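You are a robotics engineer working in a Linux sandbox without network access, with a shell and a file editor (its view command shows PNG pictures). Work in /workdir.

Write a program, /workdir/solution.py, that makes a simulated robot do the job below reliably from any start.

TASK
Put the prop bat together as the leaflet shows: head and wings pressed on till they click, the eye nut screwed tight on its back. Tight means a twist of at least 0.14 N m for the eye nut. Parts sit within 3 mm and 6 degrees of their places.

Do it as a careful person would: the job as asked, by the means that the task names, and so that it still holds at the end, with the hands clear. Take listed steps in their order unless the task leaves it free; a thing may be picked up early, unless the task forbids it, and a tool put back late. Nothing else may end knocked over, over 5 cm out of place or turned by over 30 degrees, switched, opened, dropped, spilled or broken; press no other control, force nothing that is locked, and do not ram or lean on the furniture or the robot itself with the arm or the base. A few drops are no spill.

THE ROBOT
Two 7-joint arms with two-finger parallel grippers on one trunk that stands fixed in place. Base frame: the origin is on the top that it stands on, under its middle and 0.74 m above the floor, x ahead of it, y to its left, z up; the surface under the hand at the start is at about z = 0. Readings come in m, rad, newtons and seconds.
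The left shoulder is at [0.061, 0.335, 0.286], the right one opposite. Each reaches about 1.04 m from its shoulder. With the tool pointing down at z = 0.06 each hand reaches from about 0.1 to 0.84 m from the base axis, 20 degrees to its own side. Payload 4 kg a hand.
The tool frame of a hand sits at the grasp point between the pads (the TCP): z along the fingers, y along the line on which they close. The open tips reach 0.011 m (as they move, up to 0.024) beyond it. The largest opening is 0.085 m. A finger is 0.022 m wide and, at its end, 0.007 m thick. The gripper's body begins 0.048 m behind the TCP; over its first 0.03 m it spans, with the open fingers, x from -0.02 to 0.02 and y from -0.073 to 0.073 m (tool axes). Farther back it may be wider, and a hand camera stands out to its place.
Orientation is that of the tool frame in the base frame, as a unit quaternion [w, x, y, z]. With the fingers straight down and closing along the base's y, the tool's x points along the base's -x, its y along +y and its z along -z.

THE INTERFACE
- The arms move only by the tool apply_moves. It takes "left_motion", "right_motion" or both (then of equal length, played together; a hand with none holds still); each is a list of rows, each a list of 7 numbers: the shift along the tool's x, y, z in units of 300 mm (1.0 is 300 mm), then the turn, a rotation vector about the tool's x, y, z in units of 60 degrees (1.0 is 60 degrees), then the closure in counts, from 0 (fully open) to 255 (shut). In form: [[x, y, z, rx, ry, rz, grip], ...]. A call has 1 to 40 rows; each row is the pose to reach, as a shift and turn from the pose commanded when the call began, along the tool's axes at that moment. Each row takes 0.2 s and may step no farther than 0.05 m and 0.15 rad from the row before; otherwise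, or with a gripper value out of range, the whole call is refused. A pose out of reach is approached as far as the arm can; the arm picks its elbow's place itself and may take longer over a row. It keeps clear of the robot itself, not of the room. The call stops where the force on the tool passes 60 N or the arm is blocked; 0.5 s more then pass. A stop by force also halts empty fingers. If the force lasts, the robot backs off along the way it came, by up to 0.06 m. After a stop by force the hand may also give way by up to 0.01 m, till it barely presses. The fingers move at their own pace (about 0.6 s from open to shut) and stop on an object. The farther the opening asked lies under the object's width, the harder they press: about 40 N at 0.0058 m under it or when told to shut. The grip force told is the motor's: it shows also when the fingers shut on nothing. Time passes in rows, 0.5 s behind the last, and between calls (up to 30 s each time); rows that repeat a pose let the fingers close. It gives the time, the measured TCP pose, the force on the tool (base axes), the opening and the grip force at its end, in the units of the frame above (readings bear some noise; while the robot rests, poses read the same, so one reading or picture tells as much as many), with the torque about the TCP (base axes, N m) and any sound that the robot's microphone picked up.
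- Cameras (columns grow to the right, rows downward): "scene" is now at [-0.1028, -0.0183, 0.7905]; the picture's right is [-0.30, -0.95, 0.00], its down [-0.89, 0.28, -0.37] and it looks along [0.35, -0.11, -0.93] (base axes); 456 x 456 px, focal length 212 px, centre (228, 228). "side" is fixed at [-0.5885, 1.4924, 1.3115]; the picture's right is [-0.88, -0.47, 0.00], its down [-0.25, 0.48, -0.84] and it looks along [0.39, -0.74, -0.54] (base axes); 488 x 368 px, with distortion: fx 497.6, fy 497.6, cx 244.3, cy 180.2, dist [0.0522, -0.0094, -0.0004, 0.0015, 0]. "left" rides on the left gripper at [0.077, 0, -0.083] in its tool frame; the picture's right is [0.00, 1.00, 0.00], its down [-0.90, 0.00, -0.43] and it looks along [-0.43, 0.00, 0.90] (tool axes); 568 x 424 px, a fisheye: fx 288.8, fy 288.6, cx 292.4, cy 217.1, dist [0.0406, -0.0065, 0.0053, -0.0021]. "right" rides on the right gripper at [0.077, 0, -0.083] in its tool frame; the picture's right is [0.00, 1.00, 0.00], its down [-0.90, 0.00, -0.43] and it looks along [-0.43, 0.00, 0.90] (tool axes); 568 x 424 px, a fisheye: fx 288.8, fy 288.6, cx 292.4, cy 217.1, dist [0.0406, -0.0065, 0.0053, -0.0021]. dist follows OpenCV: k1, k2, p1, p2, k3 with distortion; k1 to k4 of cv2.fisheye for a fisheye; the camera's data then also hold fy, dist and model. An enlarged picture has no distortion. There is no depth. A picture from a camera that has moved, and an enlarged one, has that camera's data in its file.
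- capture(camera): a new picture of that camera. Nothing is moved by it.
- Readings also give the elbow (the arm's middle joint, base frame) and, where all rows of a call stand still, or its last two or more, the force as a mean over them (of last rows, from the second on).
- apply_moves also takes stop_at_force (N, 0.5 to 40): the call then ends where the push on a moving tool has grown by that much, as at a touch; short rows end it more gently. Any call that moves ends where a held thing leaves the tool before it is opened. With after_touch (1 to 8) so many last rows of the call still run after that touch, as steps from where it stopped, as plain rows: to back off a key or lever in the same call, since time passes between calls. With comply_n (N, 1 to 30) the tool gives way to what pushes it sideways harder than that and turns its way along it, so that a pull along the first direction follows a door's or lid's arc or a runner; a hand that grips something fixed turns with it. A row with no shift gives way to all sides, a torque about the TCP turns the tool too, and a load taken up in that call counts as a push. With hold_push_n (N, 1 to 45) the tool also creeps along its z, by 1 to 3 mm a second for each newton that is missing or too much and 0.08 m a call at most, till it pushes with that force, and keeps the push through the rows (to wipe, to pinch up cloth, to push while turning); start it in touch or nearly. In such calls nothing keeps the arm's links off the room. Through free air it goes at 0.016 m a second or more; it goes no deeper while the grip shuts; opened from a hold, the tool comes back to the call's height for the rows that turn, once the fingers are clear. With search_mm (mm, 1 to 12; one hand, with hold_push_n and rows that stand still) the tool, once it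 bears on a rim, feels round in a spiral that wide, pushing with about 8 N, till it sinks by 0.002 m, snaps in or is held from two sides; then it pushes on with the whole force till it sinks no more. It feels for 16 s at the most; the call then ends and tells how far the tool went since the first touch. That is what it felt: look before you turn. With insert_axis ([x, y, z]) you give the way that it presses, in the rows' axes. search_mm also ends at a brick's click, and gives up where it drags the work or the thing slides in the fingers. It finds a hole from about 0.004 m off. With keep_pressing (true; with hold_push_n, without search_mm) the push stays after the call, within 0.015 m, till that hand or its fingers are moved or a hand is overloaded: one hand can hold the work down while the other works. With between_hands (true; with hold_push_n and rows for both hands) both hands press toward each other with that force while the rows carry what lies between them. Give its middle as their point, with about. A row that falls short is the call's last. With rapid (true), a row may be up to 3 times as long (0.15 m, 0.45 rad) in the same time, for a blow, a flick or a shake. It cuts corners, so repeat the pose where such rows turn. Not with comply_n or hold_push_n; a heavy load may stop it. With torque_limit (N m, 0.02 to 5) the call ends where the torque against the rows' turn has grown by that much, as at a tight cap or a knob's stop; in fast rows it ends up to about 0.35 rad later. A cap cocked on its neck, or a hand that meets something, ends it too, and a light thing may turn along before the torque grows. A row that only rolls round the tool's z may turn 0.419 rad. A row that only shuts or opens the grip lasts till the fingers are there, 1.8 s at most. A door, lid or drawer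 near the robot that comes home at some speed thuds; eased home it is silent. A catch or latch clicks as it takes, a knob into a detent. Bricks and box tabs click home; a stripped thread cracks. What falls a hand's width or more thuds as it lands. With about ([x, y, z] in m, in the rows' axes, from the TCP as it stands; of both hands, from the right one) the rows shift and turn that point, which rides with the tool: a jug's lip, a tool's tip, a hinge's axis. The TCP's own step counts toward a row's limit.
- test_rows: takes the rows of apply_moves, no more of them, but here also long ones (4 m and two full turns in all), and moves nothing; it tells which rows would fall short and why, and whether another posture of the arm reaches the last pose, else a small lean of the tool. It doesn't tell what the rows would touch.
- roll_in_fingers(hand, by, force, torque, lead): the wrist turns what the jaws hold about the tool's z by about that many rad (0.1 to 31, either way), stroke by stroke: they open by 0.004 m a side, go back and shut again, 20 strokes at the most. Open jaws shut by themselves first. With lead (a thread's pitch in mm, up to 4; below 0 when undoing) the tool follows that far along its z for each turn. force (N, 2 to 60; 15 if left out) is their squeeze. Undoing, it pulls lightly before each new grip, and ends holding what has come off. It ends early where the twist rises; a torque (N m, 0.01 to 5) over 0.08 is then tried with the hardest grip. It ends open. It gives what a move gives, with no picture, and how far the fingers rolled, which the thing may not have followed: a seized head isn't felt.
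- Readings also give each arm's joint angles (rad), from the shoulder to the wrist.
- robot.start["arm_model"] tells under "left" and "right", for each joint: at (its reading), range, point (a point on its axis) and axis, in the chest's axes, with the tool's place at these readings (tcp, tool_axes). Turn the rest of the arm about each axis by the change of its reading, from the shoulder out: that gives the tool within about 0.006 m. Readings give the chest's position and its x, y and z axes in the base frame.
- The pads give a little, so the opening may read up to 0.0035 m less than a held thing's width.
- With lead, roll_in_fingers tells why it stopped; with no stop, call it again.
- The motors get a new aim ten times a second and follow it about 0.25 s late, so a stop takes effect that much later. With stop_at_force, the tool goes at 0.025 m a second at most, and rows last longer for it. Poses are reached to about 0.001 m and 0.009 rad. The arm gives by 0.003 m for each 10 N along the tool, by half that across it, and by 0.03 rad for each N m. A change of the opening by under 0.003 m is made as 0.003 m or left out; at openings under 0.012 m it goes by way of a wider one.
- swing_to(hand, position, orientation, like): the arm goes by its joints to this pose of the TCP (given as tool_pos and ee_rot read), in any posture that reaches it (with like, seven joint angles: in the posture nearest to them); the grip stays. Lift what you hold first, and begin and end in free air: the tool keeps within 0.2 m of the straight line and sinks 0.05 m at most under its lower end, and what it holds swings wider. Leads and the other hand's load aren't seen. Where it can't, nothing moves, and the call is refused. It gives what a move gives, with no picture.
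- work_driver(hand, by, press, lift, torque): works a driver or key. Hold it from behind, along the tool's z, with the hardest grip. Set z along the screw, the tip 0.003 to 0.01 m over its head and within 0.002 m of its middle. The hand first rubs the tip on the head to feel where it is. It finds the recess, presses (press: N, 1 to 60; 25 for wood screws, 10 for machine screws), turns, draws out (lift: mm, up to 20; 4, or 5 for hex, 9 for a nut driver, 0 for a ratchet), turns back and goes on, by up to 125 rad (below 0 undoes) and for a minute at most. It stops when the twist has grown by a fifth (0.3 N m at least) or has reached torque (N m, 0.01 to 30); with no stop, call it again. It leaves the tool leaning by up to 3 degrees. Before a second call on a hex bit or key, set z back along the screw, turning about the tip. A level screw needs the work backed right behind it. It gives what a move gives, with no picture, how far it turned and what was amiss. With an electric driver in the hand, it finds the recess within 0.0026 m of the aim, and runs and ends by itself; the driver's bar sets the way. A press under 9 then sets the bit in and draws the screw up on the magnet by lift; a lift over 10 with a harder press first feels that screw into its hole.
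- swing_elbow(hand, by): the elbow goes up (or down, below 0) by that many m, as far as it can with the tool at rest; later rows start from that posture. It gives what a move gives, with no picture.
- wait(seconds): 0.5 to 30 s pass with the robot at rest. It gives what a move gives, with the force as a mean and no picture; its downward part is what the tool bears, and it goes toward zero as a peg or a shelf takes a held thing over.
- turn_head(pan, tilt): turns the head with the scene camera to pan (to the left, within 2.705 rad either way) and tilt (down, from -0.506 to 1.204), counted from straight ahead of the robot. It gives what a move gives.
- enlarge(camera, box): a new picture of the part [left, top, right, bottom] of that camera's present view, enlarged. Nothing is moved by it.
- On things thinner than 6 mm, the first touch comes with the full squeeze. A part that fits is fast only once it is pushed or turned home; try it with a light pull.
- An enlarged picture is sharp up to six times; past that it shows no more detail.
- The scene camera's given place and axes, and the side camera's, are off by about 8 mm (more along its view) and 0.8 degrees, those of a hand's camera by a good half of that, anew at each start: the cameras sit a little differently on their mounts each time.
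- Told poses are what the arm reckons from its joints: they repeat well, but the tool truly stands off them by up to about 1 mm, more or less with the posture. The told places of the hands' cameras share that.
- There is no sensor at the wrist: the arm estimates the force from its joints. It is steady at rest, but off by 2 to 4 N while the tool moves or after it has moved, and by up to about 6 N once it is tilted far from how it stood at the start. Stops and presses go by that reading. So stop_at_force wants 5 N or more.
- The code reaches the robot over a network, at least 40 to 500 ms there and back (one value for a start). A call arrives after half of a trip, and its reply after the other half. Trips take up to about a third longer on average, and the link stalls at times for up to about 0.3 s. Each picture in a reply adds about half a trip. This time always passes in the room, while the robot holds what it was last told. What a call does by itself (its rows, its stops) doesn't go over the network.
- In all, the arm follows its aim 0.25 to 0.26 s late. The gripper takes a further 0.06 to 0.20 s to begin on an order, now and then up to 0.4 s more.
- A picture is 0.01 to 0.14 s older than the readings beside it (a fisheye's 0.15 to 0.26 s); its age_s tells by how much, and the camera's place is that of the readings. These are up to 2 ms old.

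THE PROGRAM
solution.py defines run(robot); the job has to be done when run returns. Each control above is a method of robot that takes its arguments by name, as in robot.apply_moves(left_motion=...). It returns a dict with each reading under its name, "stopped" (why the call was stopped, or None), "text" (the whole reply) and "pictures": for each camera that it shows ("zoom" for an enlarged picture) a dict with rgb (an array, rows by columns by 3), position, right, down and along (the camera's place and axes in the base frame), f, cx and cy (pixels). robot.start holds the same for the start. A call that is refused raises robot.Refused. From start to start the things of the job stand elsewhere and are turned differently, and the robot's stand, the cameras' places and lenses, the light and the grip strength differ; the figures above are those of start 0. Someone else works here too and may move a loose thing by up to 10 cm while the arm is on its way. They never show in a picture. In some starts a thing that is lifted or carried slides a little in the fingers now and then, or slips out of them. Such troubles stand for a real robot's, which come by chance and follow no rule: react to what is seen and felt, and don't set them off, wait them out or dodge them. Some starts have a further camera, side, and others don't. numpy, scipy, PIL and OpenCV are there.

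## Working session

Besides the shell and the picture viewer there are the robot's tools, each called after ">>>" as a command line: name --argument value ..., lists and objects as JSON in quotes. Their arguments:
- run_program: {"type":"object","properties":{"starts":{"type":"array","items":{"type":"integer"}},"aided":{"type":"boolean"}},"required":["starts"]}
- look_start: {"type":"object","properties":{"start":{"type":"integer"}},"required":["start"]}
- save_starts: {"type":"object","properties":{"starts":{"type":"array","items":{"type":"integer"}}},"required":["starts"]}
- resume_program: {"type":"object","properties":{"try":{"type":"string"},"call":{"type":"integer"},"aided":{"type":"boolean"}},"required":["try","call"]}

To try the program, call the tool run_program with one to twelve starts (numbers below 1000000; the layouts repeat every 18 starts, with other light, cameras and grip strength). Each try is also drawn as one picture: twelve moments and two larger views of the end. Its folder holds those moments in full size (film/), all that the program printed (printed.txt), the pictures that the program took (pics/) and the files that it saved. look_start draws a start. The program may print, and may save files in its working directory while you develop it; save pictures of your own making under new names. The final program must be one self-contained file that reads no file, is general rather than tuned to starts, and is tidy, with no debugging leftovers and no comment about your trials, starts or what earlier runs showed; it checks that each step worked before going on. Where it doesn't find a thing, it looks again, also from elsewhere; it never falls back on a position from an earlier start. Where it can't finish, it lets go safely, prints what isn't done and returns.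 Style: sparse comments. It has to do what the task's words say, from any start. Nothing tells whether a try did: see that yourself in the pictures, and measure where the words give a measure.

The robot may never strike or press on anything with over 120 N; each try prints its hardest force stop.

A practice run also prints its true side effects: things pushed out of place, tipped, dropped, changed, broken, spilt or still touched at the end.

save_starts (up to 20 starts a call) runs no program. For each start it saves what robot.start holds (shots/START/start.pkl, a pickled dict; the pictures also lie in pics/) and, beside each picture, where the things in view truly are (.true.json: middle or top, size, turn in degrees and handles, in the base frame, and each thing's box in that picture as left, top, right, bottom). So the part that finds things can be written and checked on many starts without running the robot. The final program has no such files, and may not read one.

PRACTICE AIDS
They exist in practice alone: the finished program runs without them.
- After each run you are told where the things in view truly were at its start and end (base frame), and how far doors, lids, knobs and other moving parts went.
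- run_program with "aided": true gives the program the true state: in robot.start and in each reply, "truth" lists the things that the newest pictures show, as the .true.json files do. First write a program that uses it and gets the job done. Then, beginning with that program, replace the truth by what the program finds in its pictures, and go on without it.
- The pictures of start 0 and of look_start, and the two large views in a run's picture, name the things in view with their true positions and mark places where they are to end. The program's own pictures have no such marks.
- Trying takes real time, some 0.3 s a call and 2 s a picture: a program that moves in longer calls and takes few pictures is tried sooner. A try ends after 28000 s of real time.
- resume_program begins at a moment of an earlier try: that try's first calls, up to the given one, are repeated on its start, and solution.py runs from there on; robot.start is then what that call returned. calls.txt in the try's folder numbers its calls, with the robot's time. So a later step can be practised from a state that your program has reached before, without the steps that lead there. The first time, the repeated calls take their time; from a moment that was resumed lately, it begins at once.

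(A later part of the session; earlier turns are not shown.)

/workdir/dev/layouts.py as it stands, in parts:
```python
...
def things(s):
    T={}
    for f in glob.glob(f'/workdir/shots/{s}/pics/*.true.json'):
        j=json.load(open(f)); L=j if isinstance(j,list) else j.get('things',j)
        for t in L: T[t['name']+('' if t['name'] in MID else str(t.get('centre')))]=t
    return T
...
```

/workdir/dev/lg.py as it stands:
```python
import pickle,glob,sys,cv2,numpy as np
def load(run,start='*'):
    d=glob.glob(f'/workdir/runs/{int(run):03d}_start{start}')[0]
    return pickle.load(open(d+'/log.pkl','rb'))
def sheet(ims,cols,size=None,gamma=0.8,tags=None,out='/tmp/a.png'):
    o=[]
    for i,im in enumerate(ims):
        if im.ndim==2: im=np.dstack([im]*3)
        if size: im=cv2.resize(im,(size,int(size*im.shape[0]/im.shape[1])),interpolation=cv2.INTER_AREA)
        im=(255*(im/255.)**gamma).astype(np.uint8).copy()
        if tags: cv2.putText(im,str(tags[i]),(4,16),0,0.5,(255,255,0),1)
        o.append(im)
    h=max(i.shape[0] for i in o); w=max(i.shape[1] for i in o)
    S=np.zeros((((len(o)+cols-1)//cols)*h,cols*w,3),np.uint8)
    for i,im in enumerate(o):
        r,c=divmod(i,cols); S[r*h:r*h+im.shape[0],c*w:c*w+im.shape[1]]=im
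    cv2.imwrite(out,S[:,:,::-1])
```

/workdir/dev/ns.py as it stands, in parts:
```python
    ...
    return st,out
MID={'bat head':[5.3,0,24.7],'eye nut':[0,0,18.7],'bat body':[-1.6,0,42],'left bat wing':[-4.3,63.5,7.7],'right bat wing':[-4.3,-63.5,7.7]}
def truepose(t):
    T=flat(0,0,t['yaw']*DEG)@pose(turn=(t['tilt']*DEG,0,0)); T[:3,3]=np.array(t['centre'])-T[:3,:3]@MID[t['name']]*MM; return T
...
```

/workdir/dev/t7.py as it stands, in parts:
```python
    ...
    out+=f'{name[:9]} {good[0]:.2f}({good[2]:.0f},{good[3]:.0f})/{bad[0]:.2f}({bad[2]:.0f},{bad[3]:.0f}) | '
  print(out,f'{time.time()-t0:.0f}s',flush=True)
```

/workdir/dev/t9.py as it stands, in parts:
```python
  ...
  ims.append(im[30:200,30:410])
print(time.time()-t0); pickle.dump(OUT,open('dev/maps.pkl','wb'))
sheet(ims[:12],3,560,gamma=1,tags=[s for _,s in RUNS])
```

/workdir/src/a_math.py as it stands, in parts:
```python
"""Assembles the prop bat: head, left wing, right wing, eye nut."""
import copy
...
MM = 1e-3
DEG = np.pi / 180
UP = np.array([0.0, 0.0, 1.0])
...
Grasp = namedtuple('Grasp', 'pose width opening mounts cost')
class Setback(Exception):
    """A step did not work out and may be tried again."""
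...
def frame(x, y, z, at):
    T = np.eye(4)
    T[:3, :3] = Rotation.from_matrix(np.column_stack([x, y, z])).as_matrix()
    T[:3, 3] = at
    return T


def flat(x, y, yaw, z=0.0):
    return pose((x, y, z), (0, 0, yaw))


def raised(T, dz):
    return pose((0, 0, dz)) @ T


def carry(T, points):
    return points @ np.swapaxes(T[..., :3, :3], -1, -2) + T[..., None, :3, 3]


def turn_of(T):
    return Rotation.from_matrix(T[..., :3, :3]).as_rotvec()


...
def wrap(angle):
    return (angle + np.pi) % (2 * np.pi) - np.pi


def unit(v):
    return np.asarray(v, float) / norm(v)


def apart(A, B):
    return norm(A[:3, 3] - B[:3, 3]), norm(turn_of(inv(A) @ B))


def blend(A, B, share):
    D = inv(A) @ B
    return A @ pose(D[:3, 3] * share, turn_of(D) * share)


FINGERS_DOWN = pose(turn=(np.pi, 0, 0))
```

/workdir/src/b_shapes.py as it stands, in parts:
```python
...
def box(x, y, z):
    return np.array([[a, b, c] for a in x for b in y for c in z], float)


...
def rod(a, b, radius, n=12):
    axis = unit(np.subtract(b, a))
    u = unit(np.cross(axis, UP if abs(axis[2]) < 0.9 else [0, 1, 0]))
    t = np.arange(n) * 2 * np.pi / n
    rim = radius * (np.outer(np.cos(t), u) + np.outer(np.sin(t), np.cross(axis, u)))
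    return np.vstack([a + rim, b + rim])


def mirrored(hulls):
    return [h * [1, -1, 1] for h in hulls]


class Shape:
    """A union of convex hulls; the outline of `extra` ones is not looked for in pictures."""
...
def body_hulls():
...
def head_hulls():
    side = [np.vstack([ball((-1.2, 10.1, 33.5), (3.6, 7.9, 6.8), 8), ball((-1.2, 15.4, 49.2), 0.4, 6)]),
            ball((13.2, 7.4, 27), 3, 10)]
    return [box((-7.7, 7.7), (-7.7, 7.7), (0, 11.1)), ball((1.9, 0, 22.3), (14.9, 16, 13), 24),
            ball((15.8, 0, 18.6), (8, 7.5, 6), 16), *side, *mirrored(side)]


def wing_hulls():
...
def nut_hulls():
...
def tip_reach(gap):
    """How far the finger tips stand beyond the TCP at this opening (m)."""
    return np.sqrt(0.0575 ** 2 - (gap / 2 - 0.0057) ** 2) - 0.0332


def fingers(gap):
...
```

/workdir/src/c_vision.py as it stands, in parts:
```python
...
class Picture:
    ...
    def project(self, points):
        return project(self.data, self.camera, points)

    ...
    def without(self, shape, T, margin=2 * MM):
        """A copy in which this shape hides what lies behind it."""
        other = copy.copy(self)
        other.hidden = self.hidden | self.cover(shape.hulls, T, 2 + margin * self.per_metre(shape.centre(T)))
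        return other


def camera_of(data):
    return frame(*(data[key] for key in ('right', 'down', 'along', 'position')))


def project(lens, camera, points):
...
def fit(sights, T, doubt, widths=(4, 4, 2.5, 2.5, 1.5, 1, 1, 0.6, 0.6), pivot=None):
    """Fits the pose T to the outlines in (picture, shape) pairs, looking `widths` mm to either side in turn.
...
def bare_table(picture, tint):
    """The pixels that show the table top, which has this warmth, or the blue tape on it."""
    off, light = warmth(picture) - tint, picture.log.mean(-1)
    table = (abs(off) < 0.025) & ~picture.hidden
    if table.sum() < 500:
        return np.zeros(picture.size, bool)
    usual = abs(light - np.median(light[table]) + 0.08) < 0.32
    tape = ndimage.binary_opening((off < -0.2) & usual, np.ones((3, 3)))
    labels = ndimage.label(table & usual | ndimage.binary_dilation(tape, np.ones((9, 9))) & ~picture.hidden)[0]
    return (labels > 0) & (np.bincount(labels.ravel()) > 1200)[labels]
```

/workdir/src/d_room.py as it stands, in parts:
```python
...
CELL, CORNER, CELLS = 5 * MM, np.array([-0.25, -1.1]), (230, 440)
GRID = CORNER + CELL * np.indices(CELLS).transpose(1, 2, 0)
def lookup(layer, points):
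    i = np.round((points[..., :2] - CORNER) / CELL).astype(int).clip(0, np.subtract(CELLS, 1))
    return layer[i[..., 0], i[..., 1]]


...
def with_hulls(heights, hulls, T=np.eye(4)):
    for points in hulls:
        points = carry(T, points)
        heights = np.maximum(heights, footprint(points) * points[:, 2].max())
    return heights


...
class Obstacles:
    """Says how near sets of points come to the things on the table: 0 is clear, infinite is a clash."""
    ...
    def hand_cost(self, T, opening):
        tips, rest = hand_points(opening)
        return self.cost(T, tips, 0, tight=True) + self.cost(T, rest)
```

View /tmp/a.png

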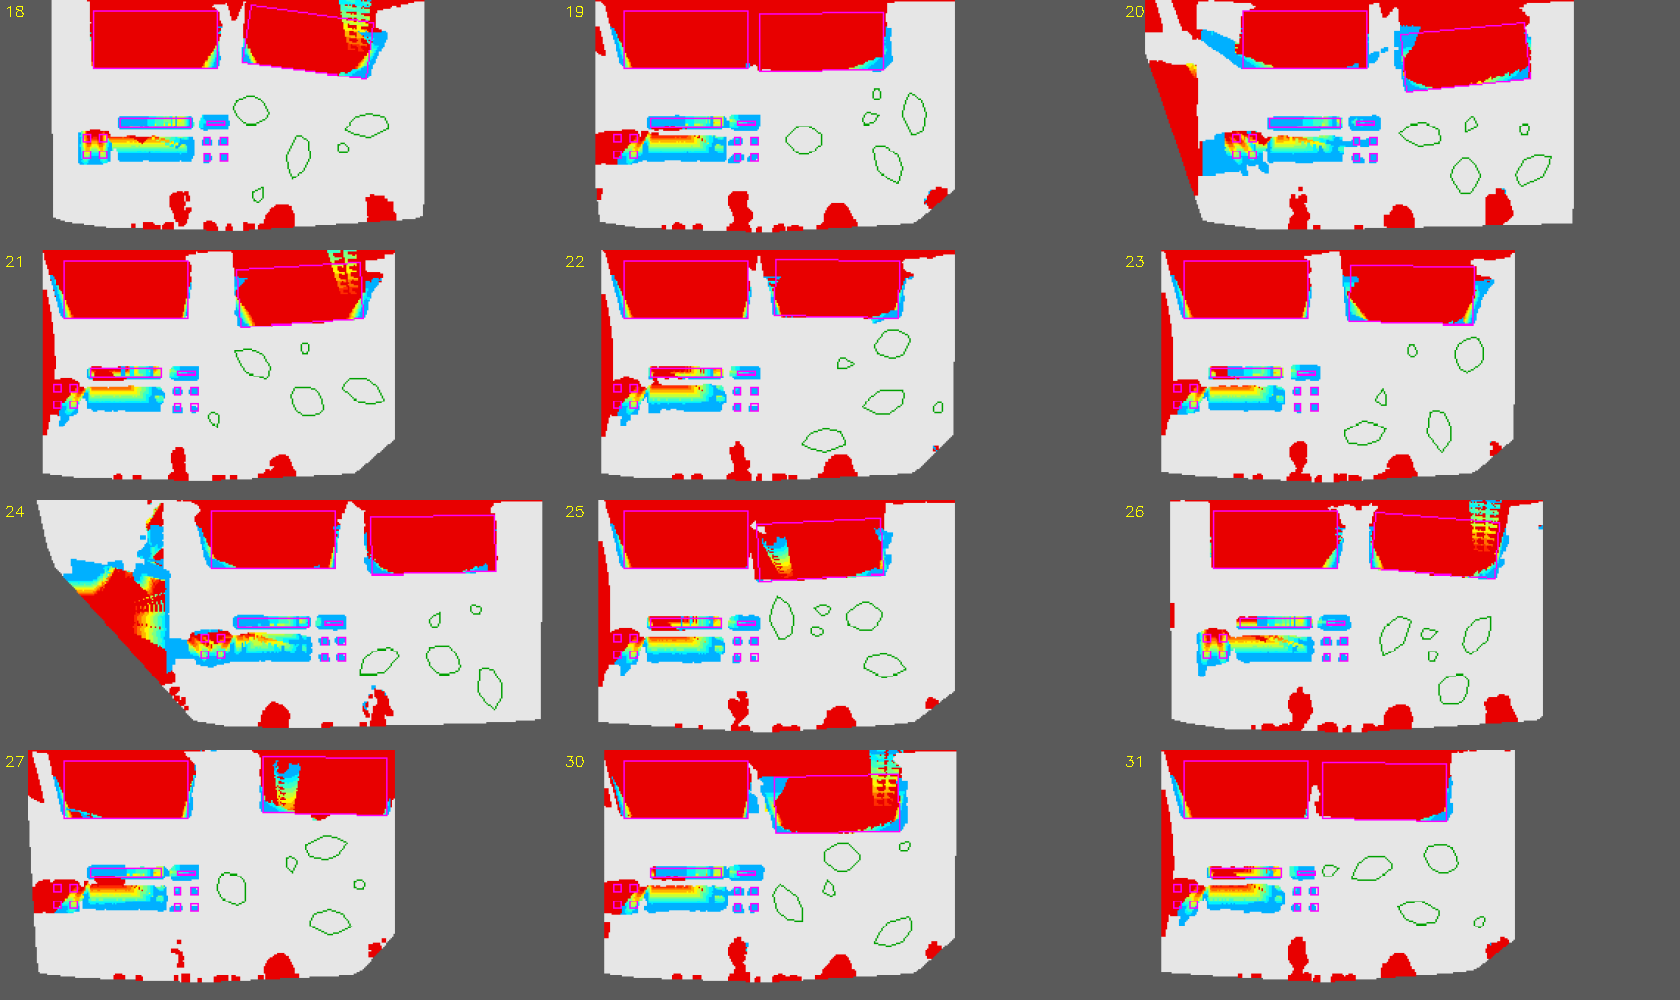

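```bash
cd /workdir && sed -i 's/np.bincount(labels.ravel()) > 1200/np.bincount(labels.ravel()) > 3000/' src/c_vision.py && cat > src/e_arm.py <<'EOF'


# ---------------------------------------------------------------- arms

def link(axis, angle, length=0.0):
    """Poses that turn about y (1) or z (2) and then go along the new z."""
    i, j = (axis + 1) % 3, (axis + 2) % 3
    T = np.broadcast_to(np.eye(4), np.shape(angle) + (4, 4)).copy()
    T[..., i, i] = T[..., j, j] = np.cos(angle)
    T[..., j, i], T[..., i, j] = np.sin(angle), -np.sin(angle)
    T[..., :3, 3] = T[..., :3, 2] * length
    return T


def line(A, B, count=40):
    return np.array([blend(A, B, share) for share in np.linspace(0, 1, count)])


def paced(path, stride, swing):
    """Picks poses from a dense path, at most `stride` and `swing` apart."""
    effort = np.cumsum([0] + [max(np.divide(apart(a, b), (stride, swing))) + 1e-9 for a, b in zip(path, path[1:])])
    count = int(np.ceil(effort[-1]))
    places = np.interp(np.arange(1, count + 1) * effort[-1] / count, effort, np.arange(len(path)))
    return [blend(path[int(k)], path[min(int(k) + 1, len(path) - 1)], k % 1) for k in places]


class Arm:
    UPPER, FORE, HAND = 0.421, 0.314, 0.3095
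    HIGH, OPEN = 0.36, 0.085

    def __init__(self, robot, side):
        model = robot.start['arm_model'][side]
        self.robot, self.side, self.state = robot, side, robot.start
        self.shoulder = np.r_[model['point'][0][:2], 0] + robot.start['chest position']
        self.sense = np.sign(model['axis'][0][2])
        self.lens = robot.start['pictures'][side]
        self.camera = inv(self.pose) @ camera_of(self.lens)
        self.count, self.tint, self.parked = 0, None, False

    @property
    def pose(self):
        w, x, y, z = self.reading('ee_rot')
        return pose(self.reading('tool_pos'), Rotation.from_quat([x, y, z, w]).as_rotvec())

    @property
    def gap(self):
        return float(self.reading('finger_gap'))

    def reading(self, name):
        return np.array(self.state[f'{self.side}_{name}'])

    # The postures meant here have the elbow straight above the arm: the third joint stays at zero.

    def joints(self, T):
        d = T[..., :3, 3] - self.HAND * T[..., :3, 2] - self.shoulder
        bend = np.arccos((((d ** 2).sum(-1) - self.UPPER ** 2 - self.FORE ** 2) / (2 * self.UPPER * self.FORE)).clip(-1, 1))
        swivel = np.arctan2(d[..., 1], d[..., 0])
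        lean = np.arctan2(norm(d[..., :2], axis=-1), d[..., 2]) - np.arctan2(
            self.FORE * np.sin(bend), self.UPPER + self.FORE * np.cos(bend))
        M = link(1, -lean - bend) @ link(2, -swivel) @ T
        return np.stack([swivel, lean, 0 * lean, bend, -np.arctan2(M[..., 1, 2], M[..., 0, 2]),
                         np.arccos(M[..., 2, 2].clip(-1, 1)), np.arctan2(M[..., 2, 1], M[..., 2, 0])], -1)

    def forward(self, q):
        return (pose(self.shoulder) @ link(2, q[..., 0]) @ link(1, q[..., 1], self.UPPER) @ link(1, q[..., 3], self.FORE)
                @ link(2, -q[..., 4]) @ link(1, q[..., 5], self.HAND) @ link(2, np.pi - q[..., 6]))

    def strain(self, T):
        """0 for easy poses, up to 1 near the ends of the joints, infinite beyond."""
        q = self.joints(T)
        room = np.min([2.1 - abs(q[..., 0]), q[..., 1] + 0.6, (q[..., 3] - 0.4) * 0.6, (2.5 - q[..., 3]) * 1.5,
                       2.0 - abs(q[..., 4]), q[..., 5] - 0.15, 2.0 - q[..., 5], 2.9 - abs(q[..., 6])], 0)
        return np.where(room > 0, (1 - room / 0.5).clip(0) ** 2, np.inf)

    def rows(self, path):
        steps = inv(self.pose) @ np.array(path)
        return [[*shift, *turn, self.count] for shift, turn in
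                zip((steps[:, :3, 3] / 0.3).tolist(), (turn_of(steps) / (60 * DEG)).tolist())]

    def apply(self, rows, **options):
        self.parked = False
        self.state = self.robot.apply_moves(**{f'{self.side}_motion': rows}, **options)
        return self.state

    def follow(self, poses, **options):
        for k in range(0, len(poses), 18):
            reply = self.apply(self.rows(poses[k:k + 18] + poses[k:k + 18][-1:]), **options)
            if reply['stopped'] or 'out of reach' in reply['text']:
                raise Setback(f'the {self.side} arm was held up')

    def move(self, goal, stride=0.02, **options):
        self.follow(paced(np.array([self.pose, goal]), stride, 0.1), **options)

    def settle(self, goal):
        for _ in range(4):
            shift, turn = apart(self.pose, goal)
            if shift < 0.4 * MM and turn < 0.6 * DEG:
                return
            self.move(goal)

    def nudge(self, shift, stride=2 * MM, **options):
        """Shifts the commanded pose, which in contact is not the measured one."""
        count = int(np.ceil(norm(shift) / stride))
        poses = [pose(np.multiply(shift, k / count)) @ self.pose for k in [*range(1, count + 1), count, count]]
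        return self.apply(self.rows(poses), **options)

    def grip(self, opening):
        self.count = int(np.clip(round((0.0852 - opening) / 0.000336), 0, 255)) if opening else 255
        for _ in range(2):
            self.apply([[0.0] * 6 + [self.count]])

    def can_follow(self, poses):
        rows = self.rows(poses[::-max(2, len(poses) // 30)][::-1])
        try:
            return 'every row is in reach' in self.robot.test_rows(**{f'{self.side}_motion': rows})['text']
        except self.robot.Refused:
            return False

    def way(self, goal, obstacles, load=None):
        """The lowest clear way up, across and down to the goal, or None."""
        start, shares = self.pose, np.linspace(0, 1, 50)[:, None]
        for level in (0.0, 0.07, 0.09, 0.12, 0.16, 0.21, 0.28, self.HIGH):
            ends = np.array([raised(T, max(0, level - T[2, 3])) for T in (start, goal)])
            a, b = self.joints(ends)
            roll = self.sense * self.reading('joint angles')[6]
            a[6] = roll + wrap(a[6] - roll)
            across = self.forward(a + shares * (b - a))
            miss = ends[:, :3, 3] - across[[0, -1], :3, 3]
            across[:, :3, 3] += miss[0] + shares * (miss[1] - miss[0])
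            across[:, 2, 3] = np.linspace(*ends[:, 2, 3], len(across))
            cost = obstacles.hand_cost(across, self.gap)
            if load is not None:
                cost += obstacles.cost(across, load, 10 * MM)
            if np.isfinite(cost).all():
                return np.concatenate([start[None], across, goal[None]])
        return None

    def travel(self, goal, obstacles, load=None):
        """Goes to the goal round the obstacles; `load` holds points of what is carried, in the tool frame."""
        for last_try in (False, True):
            path = self.way(goal, obstacles, load)
            if path is None:
                break
            poses = paced(path, *((0.045, 0.13) if load is None else (0.03, 0.1)))
            if self.can_follow(poses):
                return self.follow(poses)
            if not last_try:
                self.state = self.robot.swing_elbow(hand=self.side, by=0.3)
        raise Setback(f'the {self.side} arm found no way')

    def above(self, T):
        """An easy pose, high over the table, from which T is reached directly."""
        q = self.joints(T)
        radius = np.clip(norm(T[:2, 3] - self.shoulder[:2]), 0.3, 0.5)
        return flat(*self.shoulder[:2], q[0]) @ flat(radius, 0, np.clip(q[6], -2.7, 2.7), self.HIGH) @ FINGERS_DOWN

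    def rise(self):
        """Goes straight up, and in from a long reach, till the hand is above everything on the table."""
        start = self.pose
        if start[2, 3] < self.HIGH - 0.03:
            out = np.r_[start[:2, 3] - self.shoulder[:2], 0]
            first = raised(start, np.clip(0.15 - start[2, 3], 0, 0.06))
            tilt = np.cross(start[:3, 2], -UP)
            top = pose(turn=tilt / (norm(tilt) + 1e-9) * np.arccos(np.clip(-start[2, 2], -1, 1))) @ start
            top[:3, 3] = np.r_[self.shoulder[:2], self.HIGH] + unit(out) * np.clip(norm(out), 0.25, 0.52)
            poses = paced(np.array([start, first, top]), 0.045, 0.13)
            for k in range(0, len(poses), 18):
                self.apply(self.rows(poses[k:k + 18]))
        if self.pose[2, 3] < self.HIGH - 0.06:
            raise Setback(f'the {self.side} arm could not rise')

    def swing(self, goal):
        """Goes by the joints to a high pose, and into the usual posture."""
        self.rise()
        self.parked = False
        x, y, z, w = Rotation.from_matrix(goal[:3, :3]).as_quat().tolist()
        like = self.joints(goal) * [self.sense, 1, 1, 1, self.sense, 1, self.sense]
        try:
            self.state = self.robot.swing_to(hand=self.side, position=goal[:3, 3].tolist(), orientation=[w, x, y, z],
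                                             like=like.tolist())
        except self.robot.Refused:
            self.travel(goal, Obstacles(np.zeros(CELLS)))
        if apart(self.pose, goal)[0] > 0.03:
            raise Setback(f'the {self.side} arm could not swing over')

    def park(self):
        if not self.parked:
            self.swing(flat(*self.shoulder[:2], 1.1 * np.sign(self.shoulder[1])) @ pose((0.45, 0, 0.4)) @ FINGERS_DOWN)
            self.parked = True

    def capture(self):
        return self.picture(self.robot.capture(camera=self.side))

    def look(self, points, margin=0.012):
        """An enlarged picture of these points."""
        camera = self.pose @ self.camera
        uv = project(self.lens, camera, points)
        low, high = uv.min(0), uv.max(0)
        size = np.array(self.lens['rgb'].shape[1::-1])
        half = (high - low).max() / 2 + margin * self.lens['f'] / norm(points.mean(0) - camera[:3, 3])
        half = np.clip(half, 30, size.min() / 2)
        middle = np.clip((low + high) / 2, half, size - half)
        window = np.round(np.r_[middle - half, middle + half]).astype(int).tolist()
        return self.picture(self.robot.enlarge(camera=self.side, box=window))

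    def picture(self, reply):
        data = next(iter(reply['pictures'].values()))
        return Picture(data, self.pose @ self.camera).without(fingers(self.gap), self.pose, 1.2 * MM)

    def calibrate(self):
        """Finds how the camera sits on its mount from the outlines of the finger pads."""
        sights = []
        for opening in (0.028, self.OPEN):
            self.grip(opening)
            shape = fingers(self.gap)
            for pads in [shape.hulls[:2]] if opening < 0.05 else [shape.hulls[:1], shape.hulls[1:2]]:
                data = self.look(carry(self.pose, np.vstack(pads))).data
                sights.append((Picture(data, np.eye(4)), shape))
        found = fit(sights, inv(self.camera), (3, 3.5, 7, 0.3, 0.3, 0.05),
                    (14, 14, 10, 6, 4, 2.5, 1.5, 1, 0.6, 0.6, 0.4, 0.4), pivot=np.eye(4))
        if found.matched > 0.85:
            self.camera = inv(found.pose)
        return found.matched > 0.85
EOF
cat > src/f_parts.py <<'EOF'


# ---------------------------------------------------------------- parts

def grasps(centre, closing, variants, width, opening, cost=0.0, mounts=()):
    """Tool poses in a part's frame. A variant is a lean about the closing line (degrees), how far the tips go
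    past the centre and how far the pads are set aside (mm). Those with a lean in `mounts` can fit the part."""
    closing = unit(closing)
    across = unit(np.cross(UP, closing))
    up = np.cross(closing, across)
    for lean, depth, aside in variants:
        z = -(np.cos(lean * DEG) * up + np.sin(lean * DEG) * across)
        at = (centre + z * depth + aside * np.cross(closing, z)) * MM - z * tip_reach(width * MM)
        for y in (closing, -closing):
            yield Grasp(frame(np.cross(y, z), y, z, at), width * MM, opening * MM, lean in mounts, cost)


def either_way(*variants):
    return [*variants, *((-lean, depth, -aside) for lean, depth, aside in variants if lean)]


class Part:
    """`ups` are the part's own directions that may point up as it lies on the table, the usual ones first."""

    def __init__(self, name, shape, ups, usual, holds, seat=(0, 0, 0), push=0):
        self.name, self.shape, self.usual, self.grasps, self.push = name, shape, usual, holds, push
        self.seat = pose(np.multiply(seat, MM))
        self.rests = [self.laid(unit(up)) for up in ups]
        self.rim = np.unique(np.round(shape.points / 0.012), axis=0, return_index=True)[1]
        self.rim = shape.points[self.rim]
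        self.pose, self.mounted = None, False
        self.mishaps = np.zeros((2, len(holds)))

    def laid(self, up):
        T = pose(turn=Rotation.align_vectors([UP], [up])[0].as_rotvec())
        return raised(T, -carry(T, self.shape.points)[:, 2].min()) if up[2] < 0.999 else T


def make_parts():
    body = Part('body', Shape(body_hulls(), [rod((0, 0, 0), (0, 0, 12), 48, 24)]), [UP], 1,
                [*grasps((-15, 0, 58), (0, 1, 0), either_way((0, 7, 0), (22, 6, -1), (42, 5, -3)), 38.5, 56)])
    head = Part('head', Shape(head_hulls()),
                [(0, 0.945, 0.326), (0, -0.945, 0.326), UP, (-0.39, 0.87, 0.29), (-0.39, -0.87, 0.29), (-0.76, 0, -0.65),
                 (0.93, 0, -0.35), (-0.72, 0, 0.69), (0.63, 0.76, 0.15), (0.63, -0.76, 0.15)], 3,
                [*grasps((5.5, 0, 21.3), (0.967, 0, -0.255),
                         either_way((0, 6, 0), (18, 6, 0), (36, 6, 0), (52, 5, 0), (70, 5, 0)), 37.4, 52, mounts=[0])],
                (49, 0, 52), 26)
    wings = []
    for name, sign in (('left wing', 1), ('right wing', -1)):
        holds = grasps((0, sign, 9), (sign, 0, 0), either_way((0, 3.5, 0), (22, 3, -2), (42, 3.5, -5)), 16, 32, mounts=[0, 22])
        holds = [g._replace(cost=0.3 * (g.pose[1, 0] * sign < 0) + 0.3 * abs(g.pose[1, 2])) for g in holds]
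        wings.append(Part(name, Shape(wing_hulls() if sign > 0 else mirrored(wing_hulls())), [UP], 1, holds,
                          (8, 31 * sign, 58), 45))
    nut = Part('eye nut', Shape(nut_hulls(), dark=False), [(0, 0.978, -0.208), UP], 2,
               [*grasps((0, 0, 21.5), (1, 0, 0), [(52, 3.2, 7.5), (57, 3.2, 8), (62, 3.2, 8)], 28.9, 42),
                *grasps((0, 0, 21.5), (0, 1, 0), either_way((0, 10.5, 0), (25, 7, 0)), 6, 25, mounts=[0])],
               (-12, 0, 77))
    return body, head, *wings, nut
EOF
cat > src/g_plan.py <<'EOF'


# ---------------------------------------------------------------- planning

HOVER = 0.06
STROKE = np.linspace(0, np.pi, 7)
Move = namedtuple('Move', 'arm grasp target')


def tool_cost(arms, T, opening, obstacles):
    """What it costs each arm to work at these tool poses; the arms are the last axis."""
    strain = np.stack([arm.strain(T) + 0.3 * arm.strain(raised(T, HOVER)) for arm in arms], -1)
    possible = np.isfinite(strain).any(-1)
    strain[possible] += obstacles.hand_cost(T[possible], opening)[:, None]
    return strain


def hold_costs(arms, part, poses, obstacles):
    """Costs of holding the part where it lies on the table, by pose, arm and grasp."""
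    costs = np.full((len(poses), 2, len(part.grasps)), np.inf)
    for k, grasp in enumerate(part.grasps):
        T = poses @ grasp.pose
        clear = (carry(T, pad_points(grasp.width, grasp.opening))[..., 2].min(-1) > 0.3 * MM) & (abs(T[:, 2, 1]) < 0.45)
        clear &= T[:, 2, 2] < -0.4
        costs[clear, :, k] = tool_cost(arms, T[clear], grasp.opening, obstacles) + 0.3 * (1 + T[clear, 2, 2:3]) + grasp.cost
    return costs + part.mishaps


def seats(part, body_pose):
    """The poses in which the part may go onto the body; only the nut has a choice."""
    yaws = np.zeros(1) if part.push else np.arange(0, 180, 15) * DEG
    return (body_pose @ part.seat)[..., None, :, :] @ link(2, yaws)


def mount_costs(arms, part, body_poses, obstacles):
    """Costs of fitting the part, by pose of the body, seat, arm and grasp."""
    goals = seats(part, body_poses)
    costs = np.full(goals.shape[:-2] + (2, len(part.grasps)), np.inf)
    for k, grasp in enumerate(part.grasps):
        if grasp.mounts:
            T = goals @ grasp.pose
            if part.push:
                costs[..., k] = tool_cost(arms, T, grasp.opening, obstacles) + grasp.cost
            else:
                sweep = tool_cost(arms, T[..., None, :, :] @ link(2, STROKE), 0.04, obstacles).max(-2)
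                rolls = np.stack([arm.joints(T)[..., 6] for arm in arms], -1)
                costs[..., k] = np.where(rolls > 0, sweep, np.inf)
    return costs + part.mishaps


def spots(floor, near, reach, step, turn):
    """Upright poses over the free table."""
    every = int(round(step / CELL))
    places = GRID[::every, ::every][floor[::every, ::every]]
    places = places[(norm(places - near[:2], axis=1) < reach) & (places[:, 0] > 0.1)]
    poses = link(2, np.tile(np.arange(0, 360, turn) * DEG, (len(places), 1)))
    poses[..., :2, 3] = places[:, None]
    return poses.reshape(-1, 4, 4)


def cheapest_transfer(poses, holding, finish):
    """poses[0] is where the part lies and the others are where it may be set down; `finish` is the cost of ending
    at each. Gives the cost, arm, grasp and pose of the first of up to three transfers."""
    value = finish[1:]
    for _ in range(2):
        onward = (holding[1:] + value[:, None, None]).min(0, initial=np.inf)
        value = np.minimum(finish[1:], (holding[1:] + onward).min((1, 2)) + 1.5)
    total = holding[0] + holding[1:] + (value + 1.5 * norm(poses[1:, :2, 3] - poses[0, :2, 3], axis=1))[:, None, None] + 1.5
    if not np.isfinite(total).any():
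        return np.inf, None, None, None
    place, arm, grasp = np.unravel_index(total.argmin(), total.shape)
    return total.min(), arm, grasp, poses[1 + place]


class Planner:
    def __init__(self, arms, parts, heights, floor):
        self.arms, self.parts, self.body = arms, parts, parts[0]
        self.heights, self.floor = heights, ndimage.binary_erosion(floor, np.ones((13, 13)))

    def obstacles(self, leave_out=(), finished=False):
        """The things on the table; with `finished`, the bat takes the room that it will take in the end."""
        heights = self.heights
        for part in self.parts:
            if part.pose is not None and part not in leave_out:
                heights = with_hulls(heights, part.shape.hulls, self.where(part))
            if finished and part.push:
                heights = with_hulls(heights, part.shape.hulls, self.body.pose @ part.seat)
        return Obstacles(heights)

    def where(self, part):
        return self.body.pose @ part.seat if part.mounted else part.pose

    def bat(self):
        return [part for part in self.parts if part.mounted or part is self.body]

    def next_move(self, part, ahead=False):
        """Either the grasp and seat that fit the part, or a place to set it down on the way there.
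        Planning `ahead` leaves the part where it can be taken beside the finished bat."""
        fitting = mount_costs(self.arms, part, self.body.pose, self.obstacles([part, *self.bat()]))
        now, later = self.obstacles([part]), self.obstacles([part], True)
        poses = spots(self.floor, self.body.pose[:3, 3], 0.6, 0.04, 30)
        crowding = later.cost(poses, part.rim, 0.05) if False else later.crowding(poses, part.rim)
        poses, crowding = np.concatenate([part.pose[None], poses[np.isfinite(crowding)]]), crowding[np.isfinite(crowding)]
        holding = hold_costs(self.arms, part, poses, later)
        holding[1:] += crowding[:, None, None]
        present = hold_costs(self.arms, part, poses[:1], now)[0]
        if not ahead:
            holding[0] = present
        direct = holding + fitting.min(0)
        finish = direct.min((1, 2)) + norm(poses[:, :2, 3] - self.body.pose[:2, 3], axis=1)
        holding[0] = present
        cost, arm, grasp, target = cheapest_transfer(poses, holding, finish)
        if cost < finish[0]:
            return Move(self.arms[arm], part.grasps[grasp], target), False
        if not np.isfinite(finish[0]):
            raise Setback(f'no way to take the {part.name} and fit it')
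        arm, grasp = np.unravel_index(direct[0].argmin(), direct[0].shape)
        return Move(self.arms[arm], part.grasps[grasp], fitting[:, arm, grasp].argmin()), True

    def body_move(self):
        """The shortest move of the body that leaves room for all that goes on it, or None if there is room."""
        body, fixed = self.body, Obstacles(self.heights)
        wanted = [part for part in self.parts[1:] if not part.mounted]

        def costs(poses):
            total = np.zeros(len(poses))
            for part in self.parts[1:4]:
                for yaw in (0, -12 * DEG):
                    total += fixed.cost(poses @ link(2, yaw) @ part.seat, part.rim) * (1 + (yaw == 0))
            for part in wanted:
                possible = np.isfinite(total)
                total[possible] += mount_costs(self.arms, part, poses[possible], fixed).min((1, 2, 3), initial=np.inf)
            return total

        here = costs(body.pose[None])[0]
        if here < 1.5:
            return None
        others = self.obstacles(self.bat())
        poses = spots(self.floor, body.pose[:3, 3], 0.2, 0.02, 20)
        poses = np.concatenate([body.pose[None], poses[np.isfinite(others.cost(poses, body.rim, 0))]])
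        finish = costs(poses) + 10 * norm(poses[:, :2, 3] - body.pose[:2, 3], axis=1) + 0.3 * abs(
            turn_of(inv(body.pose) @ poses)[:, 2])
        cost, arm, grasp, target = cheapest_transfer(poses, hold_costs(self.arms, body, poses, others), finish)
        return Move(self.arms[arm], body.grasps[grasp], target) if cost < here + 1 else None
EOF
python - <<'EOF'
s=open('/workdir/src/g_plan.py').read()
s=s.replace("later.cost(poses, part.rim, 0.05) if False else later.crowding(poses, part.rim)","later.crowding(poses, part.rim)")
open('/workdir/src/g_plan.py','w').write(s)
s=open('/workdir/src/d_room.py').read()
s+='''
    def crowding(self, T, points):
        """The cost of setting a thing down: it wants bare table all round."""
        return np.where((lookup(self.far, carry(T, points)) > 0).any(-1), np.inf, 0.0)
'''
open('/workdir/src/d_room.py','w').write(s)
s=open('/workdir/src/b_shapes.py').read()
s+='''

def pad_points(*gaps):
    """The corners of the finger tips at these openings (m)."""
    return np.vstack([box((-x, x), (-y, y), (tip_reach(gap) + z,)) for gap in gaps
                      for x, z in ((0.0105, 0), (0.0064, 0.0018)) for y in (gap / 2, gap / 2 + 0.0066)])
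'''
open('/workdir/src/b_shapes.py','w').write(s)
EOF
cat > dev/t11.py <<'EOF'
from ns import *
import time, layouts
class FR:
    def __init__(s,st): s.start=st
st,_=load(18,19); arms=[Arm(FR(st),s) for s in('left','right')]
for a in arms:
    T=a.pose; print(apart(a.forward(a.joints(T)),T))
OUT=pickle.load(open('dev/maps.pkl','rb'))
NM={'body':'bat body','head':'bat head','left wing':'left bat wing','right wing':'right bat wing','eye nut':'eye nut'}
FIX=[rod((*a.shoulder[:2]/MM,0),(*a.shoulder[:2]/MM,350),50)*MM for a in arms]+[rod((-5,0,0),(-5,0,350),50)*MM,box((0,72),(-32,32),(0,110))*MM]
for L in eval(sys.argv[1]):
    TT=layouts.things(L)
    if L+18 in OUT: h,fl,P=OUT[L+18]
    else:
        h=np.zeros(CELLS); P={n:truepose(t) for n,t in TT.items() if n in MID}
        for n,t in TT.items():
            if n not in MID:
                a,b,c=np.array(t['size'])/2; h=with_hulls(h,[box((-a,a),(-b,b),(0,max(0.09,t['centre'][2]+c)))],flat(*t['centre'][:2],t['yaw']*DEG))
        fl=(h==0)&(GRID[...,0]>-0.03)&(GRID[...,1]>min(p[1,3] for p in P.values())-0.08)&(GRID[...,1]<0.6)
    h=with_hulls(h,FIX); parts=make_parts()
    for p in parts:
        p.pose=P[NM[p.name]]
    pl=Planner(arms,parts,h,fl&(h==0)); t0=time.time(); out=f'{L}: '
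    def d(p,m):
        k=[g is m.grasp for g in p.grasps].index(True); T=p.pose@m.grasp.pose
        return f'{m.arm.side[0].upper()}{k}({np.arccos(-T[2,2])/DEG:.0f}° {m.arm.strain(T):.1f})'
    for _ in range(3):
        m=pl.body_move()
        if not m: break
        b=parts[0]; out+=f'BODY {d(b,m)} {apart(b.pose,m.target)[0]*100:.0f}cm {apart(b.pose,m.target)[1]/DEG:.0f}° '; b.pose=m.target
    for ahead in (True,False):
      for p in parts[1:]:
        for _ in range(4):
            try: m,fin=pl.next_move(p,ahead)
            except Setback as e: out+=f'[{e}] '; break
            if fin:
                if not ahead: out+=f'{p.name}:{d(p,m)}! '; p.mounted=True
                break
            out+=f'{p.name}:{d(p,m)}>{apart(p.pose,m.target)[0]*100:.0f}cm '; p.pose=m.target
    print(out,f'{time.time()-t0:.0f}s',flush=True)
EOF
export OMP_NUM_THREADS=1 OPENBLAS_NUM_THREADS=1; (python dev/t11.py "range(0,18,2)" & python dev/t11.py "range(1,18,2)"; wait) 2>&1 | sort -n
```

```text
(np.float64(1.1443916996305594e-16), np.float64(5.9957354626527575e-16))
(np.float64(1.1443916996305594e-16), np.float64(5.9957354626527575e-16))
(np.float64(9.614813431917819e-17), np.float64(2.8585924772807183e-16))
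(np.float64(9.614813431917819e-17), np.float64(2.8585924772807183e-16))
0: BODY R0(0° 0.0) 1cm 49° [no way to take the head and fit it] eye nut:L5(40° 0.0)>29cm [no way to take the head and fit it] left wing:L0(0° 0.0)! right wing:L2(22° 0.0)! eye nut:R7(0° 0.0)!  3s
1: head:R5(36° 0.0)>3cm eye nut:L3(45° 0.0)>2cm head:R0(15° 0.0)! left wing:L0(0° 0.0)! right wing:L0(0° 0.0)! eye nut:L6(0° 0.0)!  2s
2: BODY L6(22° 0.0) 5cm 1° [no way to take the head and fit it] left wing:R4(42° 0.1)>11cm right wing:L0(0° 0.0)>4cm [no way to take the eye nut and fit it] [no way to take the head and fit it] left wing:R2(22° 0.1)! right wing:L0(0° 0.0)! [no way to take the eye nut and fit it]  3s
3: head:R7(20° 0.5)>30cm [no way to take the eye nut and fit it] head:L0(15° 0.1)! left wing:L0(0° 0.0)! right wing:L0(0° 0.2)! [no way to take the eye nut and fit it]  1s
4: BODY L1(0° 0.0) 5cm 68° head:R4(36° 0.0)>2cm [no way to take the right wing and fit it] [no way to take the eye nut and fit it] head:L0(15° 0.0)! left wing:R2(22° 0.6)! [no way to take the right wing and fit it] [no way to take the eye nut and fit it]  5s
5: BODY L2(22° 0.0) 4cm 1° head:R5(36° 0.0)>4cm eye nut:L5(40° 0.0)>7cm head:R1(15° 0.0)! left wing:L0(0° 0.0)! right wing:R1(0° 0.0)! eye nut:R7(0° 0.0)!  6s
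6: head:R7(20° 0.0)>8cm right wing:L3(22° 0.0)>17cm eye nut:R3(45° 0.0)>13cm head:R0(15° 0.0)! left wing:R2(22° 0.0)! right wing:R0(0° 0.4)! eye nut:R6(0° 0.0)!  2s
7: BODY L1(0° 0.0) 1cm 57° head:R5(36° 0.0)>16cm right wing:R6(22° 0.0)>10cm [no way to take the eye nut and fit it] head:L0(15° 0.2)! left wing:L0(0° 0.0)! right wing:R0(0° 0.0)! eye nut:R5(40° 0.2)>43cm eye nut:R6(0° 0.0)!  5s
8: BODY L0(0° 0.0) 5cm 36° head:R5(36° 0.0)>11cm [no way to take the eye nut and fit it] head:R1(15° 0.0)! left wing:L0(0° 0.0)! right wing:R2(22° 0.0)! [no way to take the eye nut and fit it]  2s
9: BODY R1(0° 0.0) 1cm 94° head:L4(36° 0.0)>2cm eye nut:R3(45° 0.7)>47cm head:L0(15° 0.0)! left wing:L0(0° 0.0)! right wing:R0(0° 0.1)! eye nut:L7(0° 0.0)!  7s
10: head:R5(36° 0.0)>6cm left wing:L0(0° 0.1)>5cm eye nut:R5(40° 0.0)>33cm head:R0(15° 0.0)! left wing:L0(0° 0.0)! right wing:L0(0° 0.0)! eye nut:L7(0° 0.0)!  2s
11: head:L4(36° 0.1)>8cm eye nut:R5(40° 0.0)>18cm head:R1(15° 0.1)! left wing:R1(0° 0.1)! right wing:L0(0° 0.0)! eye nut:R7(0° 0.0)!  3s
12: BODY L9(42° 0.1) 6cm 49° [no way to take the head and fit it] [no way to take the eye nut and fit it] [no way to take the head and fit it] left wing:L0(0° 0.2)! right wing:R2(22° 0.2)! [no way to take the eye nut and fit it]  3s
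13: head:R7(20° 0.0)>24cm left wing:L1(0° 0.0)>1cm [no way to take the eye nut and fit it] head:L1(15° 0.0)! left wing:L0(0° 0.0)! right wing:R0(0° 0.0)! [no way to take the eye nut and fit it]  1s
14: BODY R0(0° 0.0) 2cm 66° head:R4(36° 0.1)>21cm [no way to take the eye nut and fit it] head:L0(15° 0.0)! left wing:L0(0° 0.0)! right wing:R0(0° 0.0)! [no way to take the eye nut and fit it]  3s
15: head:L5(36° 0.0)>2cm left wing:L0(0° 0.2)>13cm [no way to take the eye nut and fit it] head:L0(15° 0.0)! left wing:L0(0° 0.0)! right wing:R2(22° 0.0)! [no way to take the eye nut and fit it]  2s
16: BODY L7(22° 0.0) 3cm 39° head:R4(36° 0.0)>2cm [no way to take the eye nut and fit it] head:L0(15° 0.0)! left wing:L0(0° 0.1)! right wing:R3(22° 0.9)! [no way to take the eye nut and fit it]  7s
17: head:L5(36° 0.0)>7cm left wing:L0(0° 0.1)>14cm right wing:R2(22° 0.0)>12cm [no way to take the eye nut and fit it] head:L0(15° 0.0)! left wing:L0(0° 0.0)! right wing:R2(22° 0.0)! [no way to take the eye nut and fit it]  2s
```

```bash
cd /workdir && python - <<'EOF'
s=open('/workdir/src/g_plan.py').read()
s=s.replace("""        poses = spots(self.floor, self.body.pose[:3, 3], 0.6, 0.04, 30)
        crowding = later.crowding(poses, part.rim)
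        poses, crowding = np.concatenate([part.pose[None], poses[np.isfinite(crowding)]]), crowding[np.isfinite(crowding)]
        holding = hold_costs(self.arms, part, poses, later)
        holding[1:] += crowding[:, None, None]
""","""        poses = spots(self.floor, self.body.pose[:3, 3], 0.6, 0.04, 30)
        if part.pose[2, 2] < 0.95:
            poses = np.concatenate([poses, poses @ flat(*-part.pose[:2, 3], 0) @ part.pose])
        poses = np.concatenate([part.pose[None], poses[later.bare(poses, part.rim)]])
        holding = hold_costs(self.arms, part, poses, later)
""")
s=s.replace("        direct = holding + fitting.min(0)\n","        direct = np.where(poses[:, 2, 2, None, None] > 0.95, holding + fitting.min(0), np.inf)\n")
s=s.replace("        if here < 1.5:","        print(round(here,2),end=' ')\n        if here < 1.5:")
open('/workdir/src/g_plan.py','w').write(s)
s=open('/workdir/src/d_room.py').read()
s=s[:s.index("    def crowding")]+'''    def bare(self, T, points):
        return ~(lookup(self.far, carry(T, points)) > 0).any(-1)
'''
open('/workdir/src/d_room.py','w').write(s)
s=open('/workdir/src/f_parts.py').read()
s=s.replace("[(52, 3.2, 7.5), (57, 3.2, 8), (62, 3.2, 8)], 28.9, 42),","[(57, 3.2, 8), (62, 3.2, 8), (80, 2.2, 6), (102, 2.4, 0), (130, 2.4, -7)], 28.9, 42),")
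open('/workdir/src/f_parts.py','w').write(s)
EOF
export OMP_NUM_THREADS=1 OPENBLAS_NUM_THREADS=1; (python dev/t11.py "range(0,18,2)" >/tmp/o1 & python dev/t11.py "range(1,18,2)" >/tmp/o2; wait); cat /tmp/o1 /tmp/o2 | grep -v float
```

```text
inf 0.26 0: BODY R0(0° 0.0) 1cm 49° [no way to take the head and fit it] eye nut:L3(40° 0.0)>29cm [no way to take the head and fit it] left wing:L0(0° 0.0)! right wing:L2(22° 0.0)! eye nut:R11(0° 0.0)!  3s
inf 0.2 2: BODY L6(22° 0.0) 5cm 1° head:L6(20° 0.0)>9cm head:R5(36° 0.0)>6cm left wing:R4(42° 0.1)>11cm right wing:L0(0° 0.0)>4cm eye nut:R5(22° 0.0)>5cm eye nut:R1(45° 0.0)>26cm eye nut:R12(25° 0.0)>36cm head:R0(15° 0.0)! left wing:R2(22° 0.1)! right wing:L0(0° 0.0)! eye nut:L11(0° 0.0)!  4s
inf 0.08 4: BODY L1(0° 0.0) 5cm 68° head:R4(36° 0.0)>2cm [no way to take the right wing and fit it] eye nut:L6(0° 0.3)>4cm eye nut:R1(45° 0.0)>36cm head:L0(15° 0.0)! left wing:R2(22° 0.6)! [no way to take the right wing and fit it] eye nut:R10(0° 0.0)!  5s
1.27 6: head:R7(20° 0.0)>8cm right wing:L3(22° 0.0)>17cm eye nut:R1(45° 0.0)>13cm head:R0(15° 0.0)! left wing:R2(22° 0.0)! right wing:R0(0° 0.4)! eye nut:R10(0° 0.0)!  2s
inf 0.07 8: BODY L0(0° 0.0) 5cm 36° head:R5(36° 0.0)>11cm [no way to take the eye nut and fit it] head:R1(15° 0.0)! left wing:L0(0° 0.0)! right wing:R2(22° 0.0)! [no way to take the eye nut and fit it]  2s
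0.02 10: head:R5(36° 0.0)>6cm left wing:L0(0° 0.1)>5cm eye nut:R3(40° 0.0)>33cm head:R0(15° 0.0)! left wing:L0(0° 0.0)! right wing:L0(0° 0.0)! eye nut:L11(0° 0.0)!  2s
inf 0.05 12: BODY L9(42° 0.1) 6cm 49° [no way to take the head and fit it] [no way to take the eye nut and fit it] [no way to take the head and fit it] left wing:L0(0° 0.2)! right wing:R2(22° 0.2)! [no way to take the eye nut and fit it]  4s
inf 0.06 14: BODY R0(0° 0.0) 2cm 66° head:R4(36° 0.1)>21cm eye nut:L8(28° 0.0)>12cm eye nut:L1(45° 0.0)>22cm head:L0(15° 0.0)! left wing:L0(0° 0.0)! right wing:R0(0° 0.0)! eye nut:R10(0° 0.1)!  4s
inf 0.02 16: BODY L7(22° 0.0) 3cm 39° head:R4(36° 0.0)>2cm eye nut:L6(0° 0.0)>5cm eye nut:L1(45° 0.0)>8cm head:L0(15° 0.0)! left wing:L0(0° 0.1)! right wing:R3(22° 0.9)! eye nut:L11(0° 0.0)!  7s
0.06 1: head:R5(36° 0.0)>3cm eye nut:L1(45° 0.0)>2cm head:R0(15° 0.0)! left wing:L0(0° 0.0)! right wing:L0(0° 0.0)! eye nut:L10(0° 0.0)!  2s
0.59 3: head:R7(20° 0.5)>30cm eye nut:L6(0° 0.0)>2cm eye nut:R1(45° 0.0)>37cm head:L0(15° 0.1)! left wing:L0(0° 0.0)! right wing:L0(0° 0.2)! eye nut:R10(0° 0.0)!  2s
inf 0.36 5: BODY L2(22° 0.0) 4cm 1° head:R5(36° 0.0)>4cm eye nut:L3(40° 0.0)>7cm head:R1(15° 0.0)! left wing:L0(0° 0.0)! right wing:R1(0° 0.0)! eye nut:R11(0° 0.0)!  6s
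inf 0.01 7: BODY L1(0° 0.0) 1cm 57° head:R5(36° 0.0)>16cm right wing:R6(22° 0.0)>10cm eye nut:R7(nan° 0.0)>7cm eye nut:R1(45° 0.0)>6cm head:L0(15° 0.2)! left wing:L0(0° 0.0)! right wing:R0(0° 0.0)! eye nut:L10(0° 0.0)!  6s
inf 0.03 9: BODY R1(0° 0.0) 1cm 94° head:L4(36° 0.0)>2cm eye nut:L7(0° 0.1)>2cm eye nut:L1(45° 0.0)>4cm head:L0(15° 0.0)! left wing:L0(0° 0.0)! right wing:R0(0° 0.1)! eye nut:L11(0° 0.1)!  7s
0.04 11: head:L4(36° 0.1)>8cm eye nut:R3(40° 0.0)>18cm head:R1(15° 0.1)! left wing:R1(0° 0.1)! right wing:L0(0° 0.0)! eye nut:R11(0° 0.0)!  3s
0.74 13: head:R7(20° 0.0)>24cm left wing:L1(0° 0.0)>1cm [no way to take the eye nut and fit it] head:L1(15° 0.0)! left wing:L0(0° 0.0)! right wing:R0(0° 0.0)! [no way to take the eye nut and fit it]  2s
0.11 15: head:L5(36° 0.0)>2cm left wing:L0(0° 0.2)>13cm eye nut:L7(0° 0.2)>13cm eye nut:R3(40° 0.0)>25cm head:L0(15° 0.0)! left wing:L0(0° 0.0)! right wing:R2(22° 0.0)! eye nut:L10(0° 0.0)!  2s
0.11 17: head:L5(36° 0.0)>7cm left wing:L0(0° 0.1)>14cm right wing:R2(22° 0.0)>12cm eye nut:L6(0° 0.0)>7cm eye nut:R3(40° 0.0)>34cm head:L0(15° 0.0)! left wing:L0(0° 0.0)! right wing:R2(22° 0.0)! eye nut:R10(0° 0.0)!  3s/workdir/dev/t11.py:26: RuntimeWarning: invalid value encountered in arccos
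  return f'{m.arm.side[0].upper()}{k}({np.arccos(-T[2,2])/DEG:.0f}° {m.arm.strain(T):.1f})'
```

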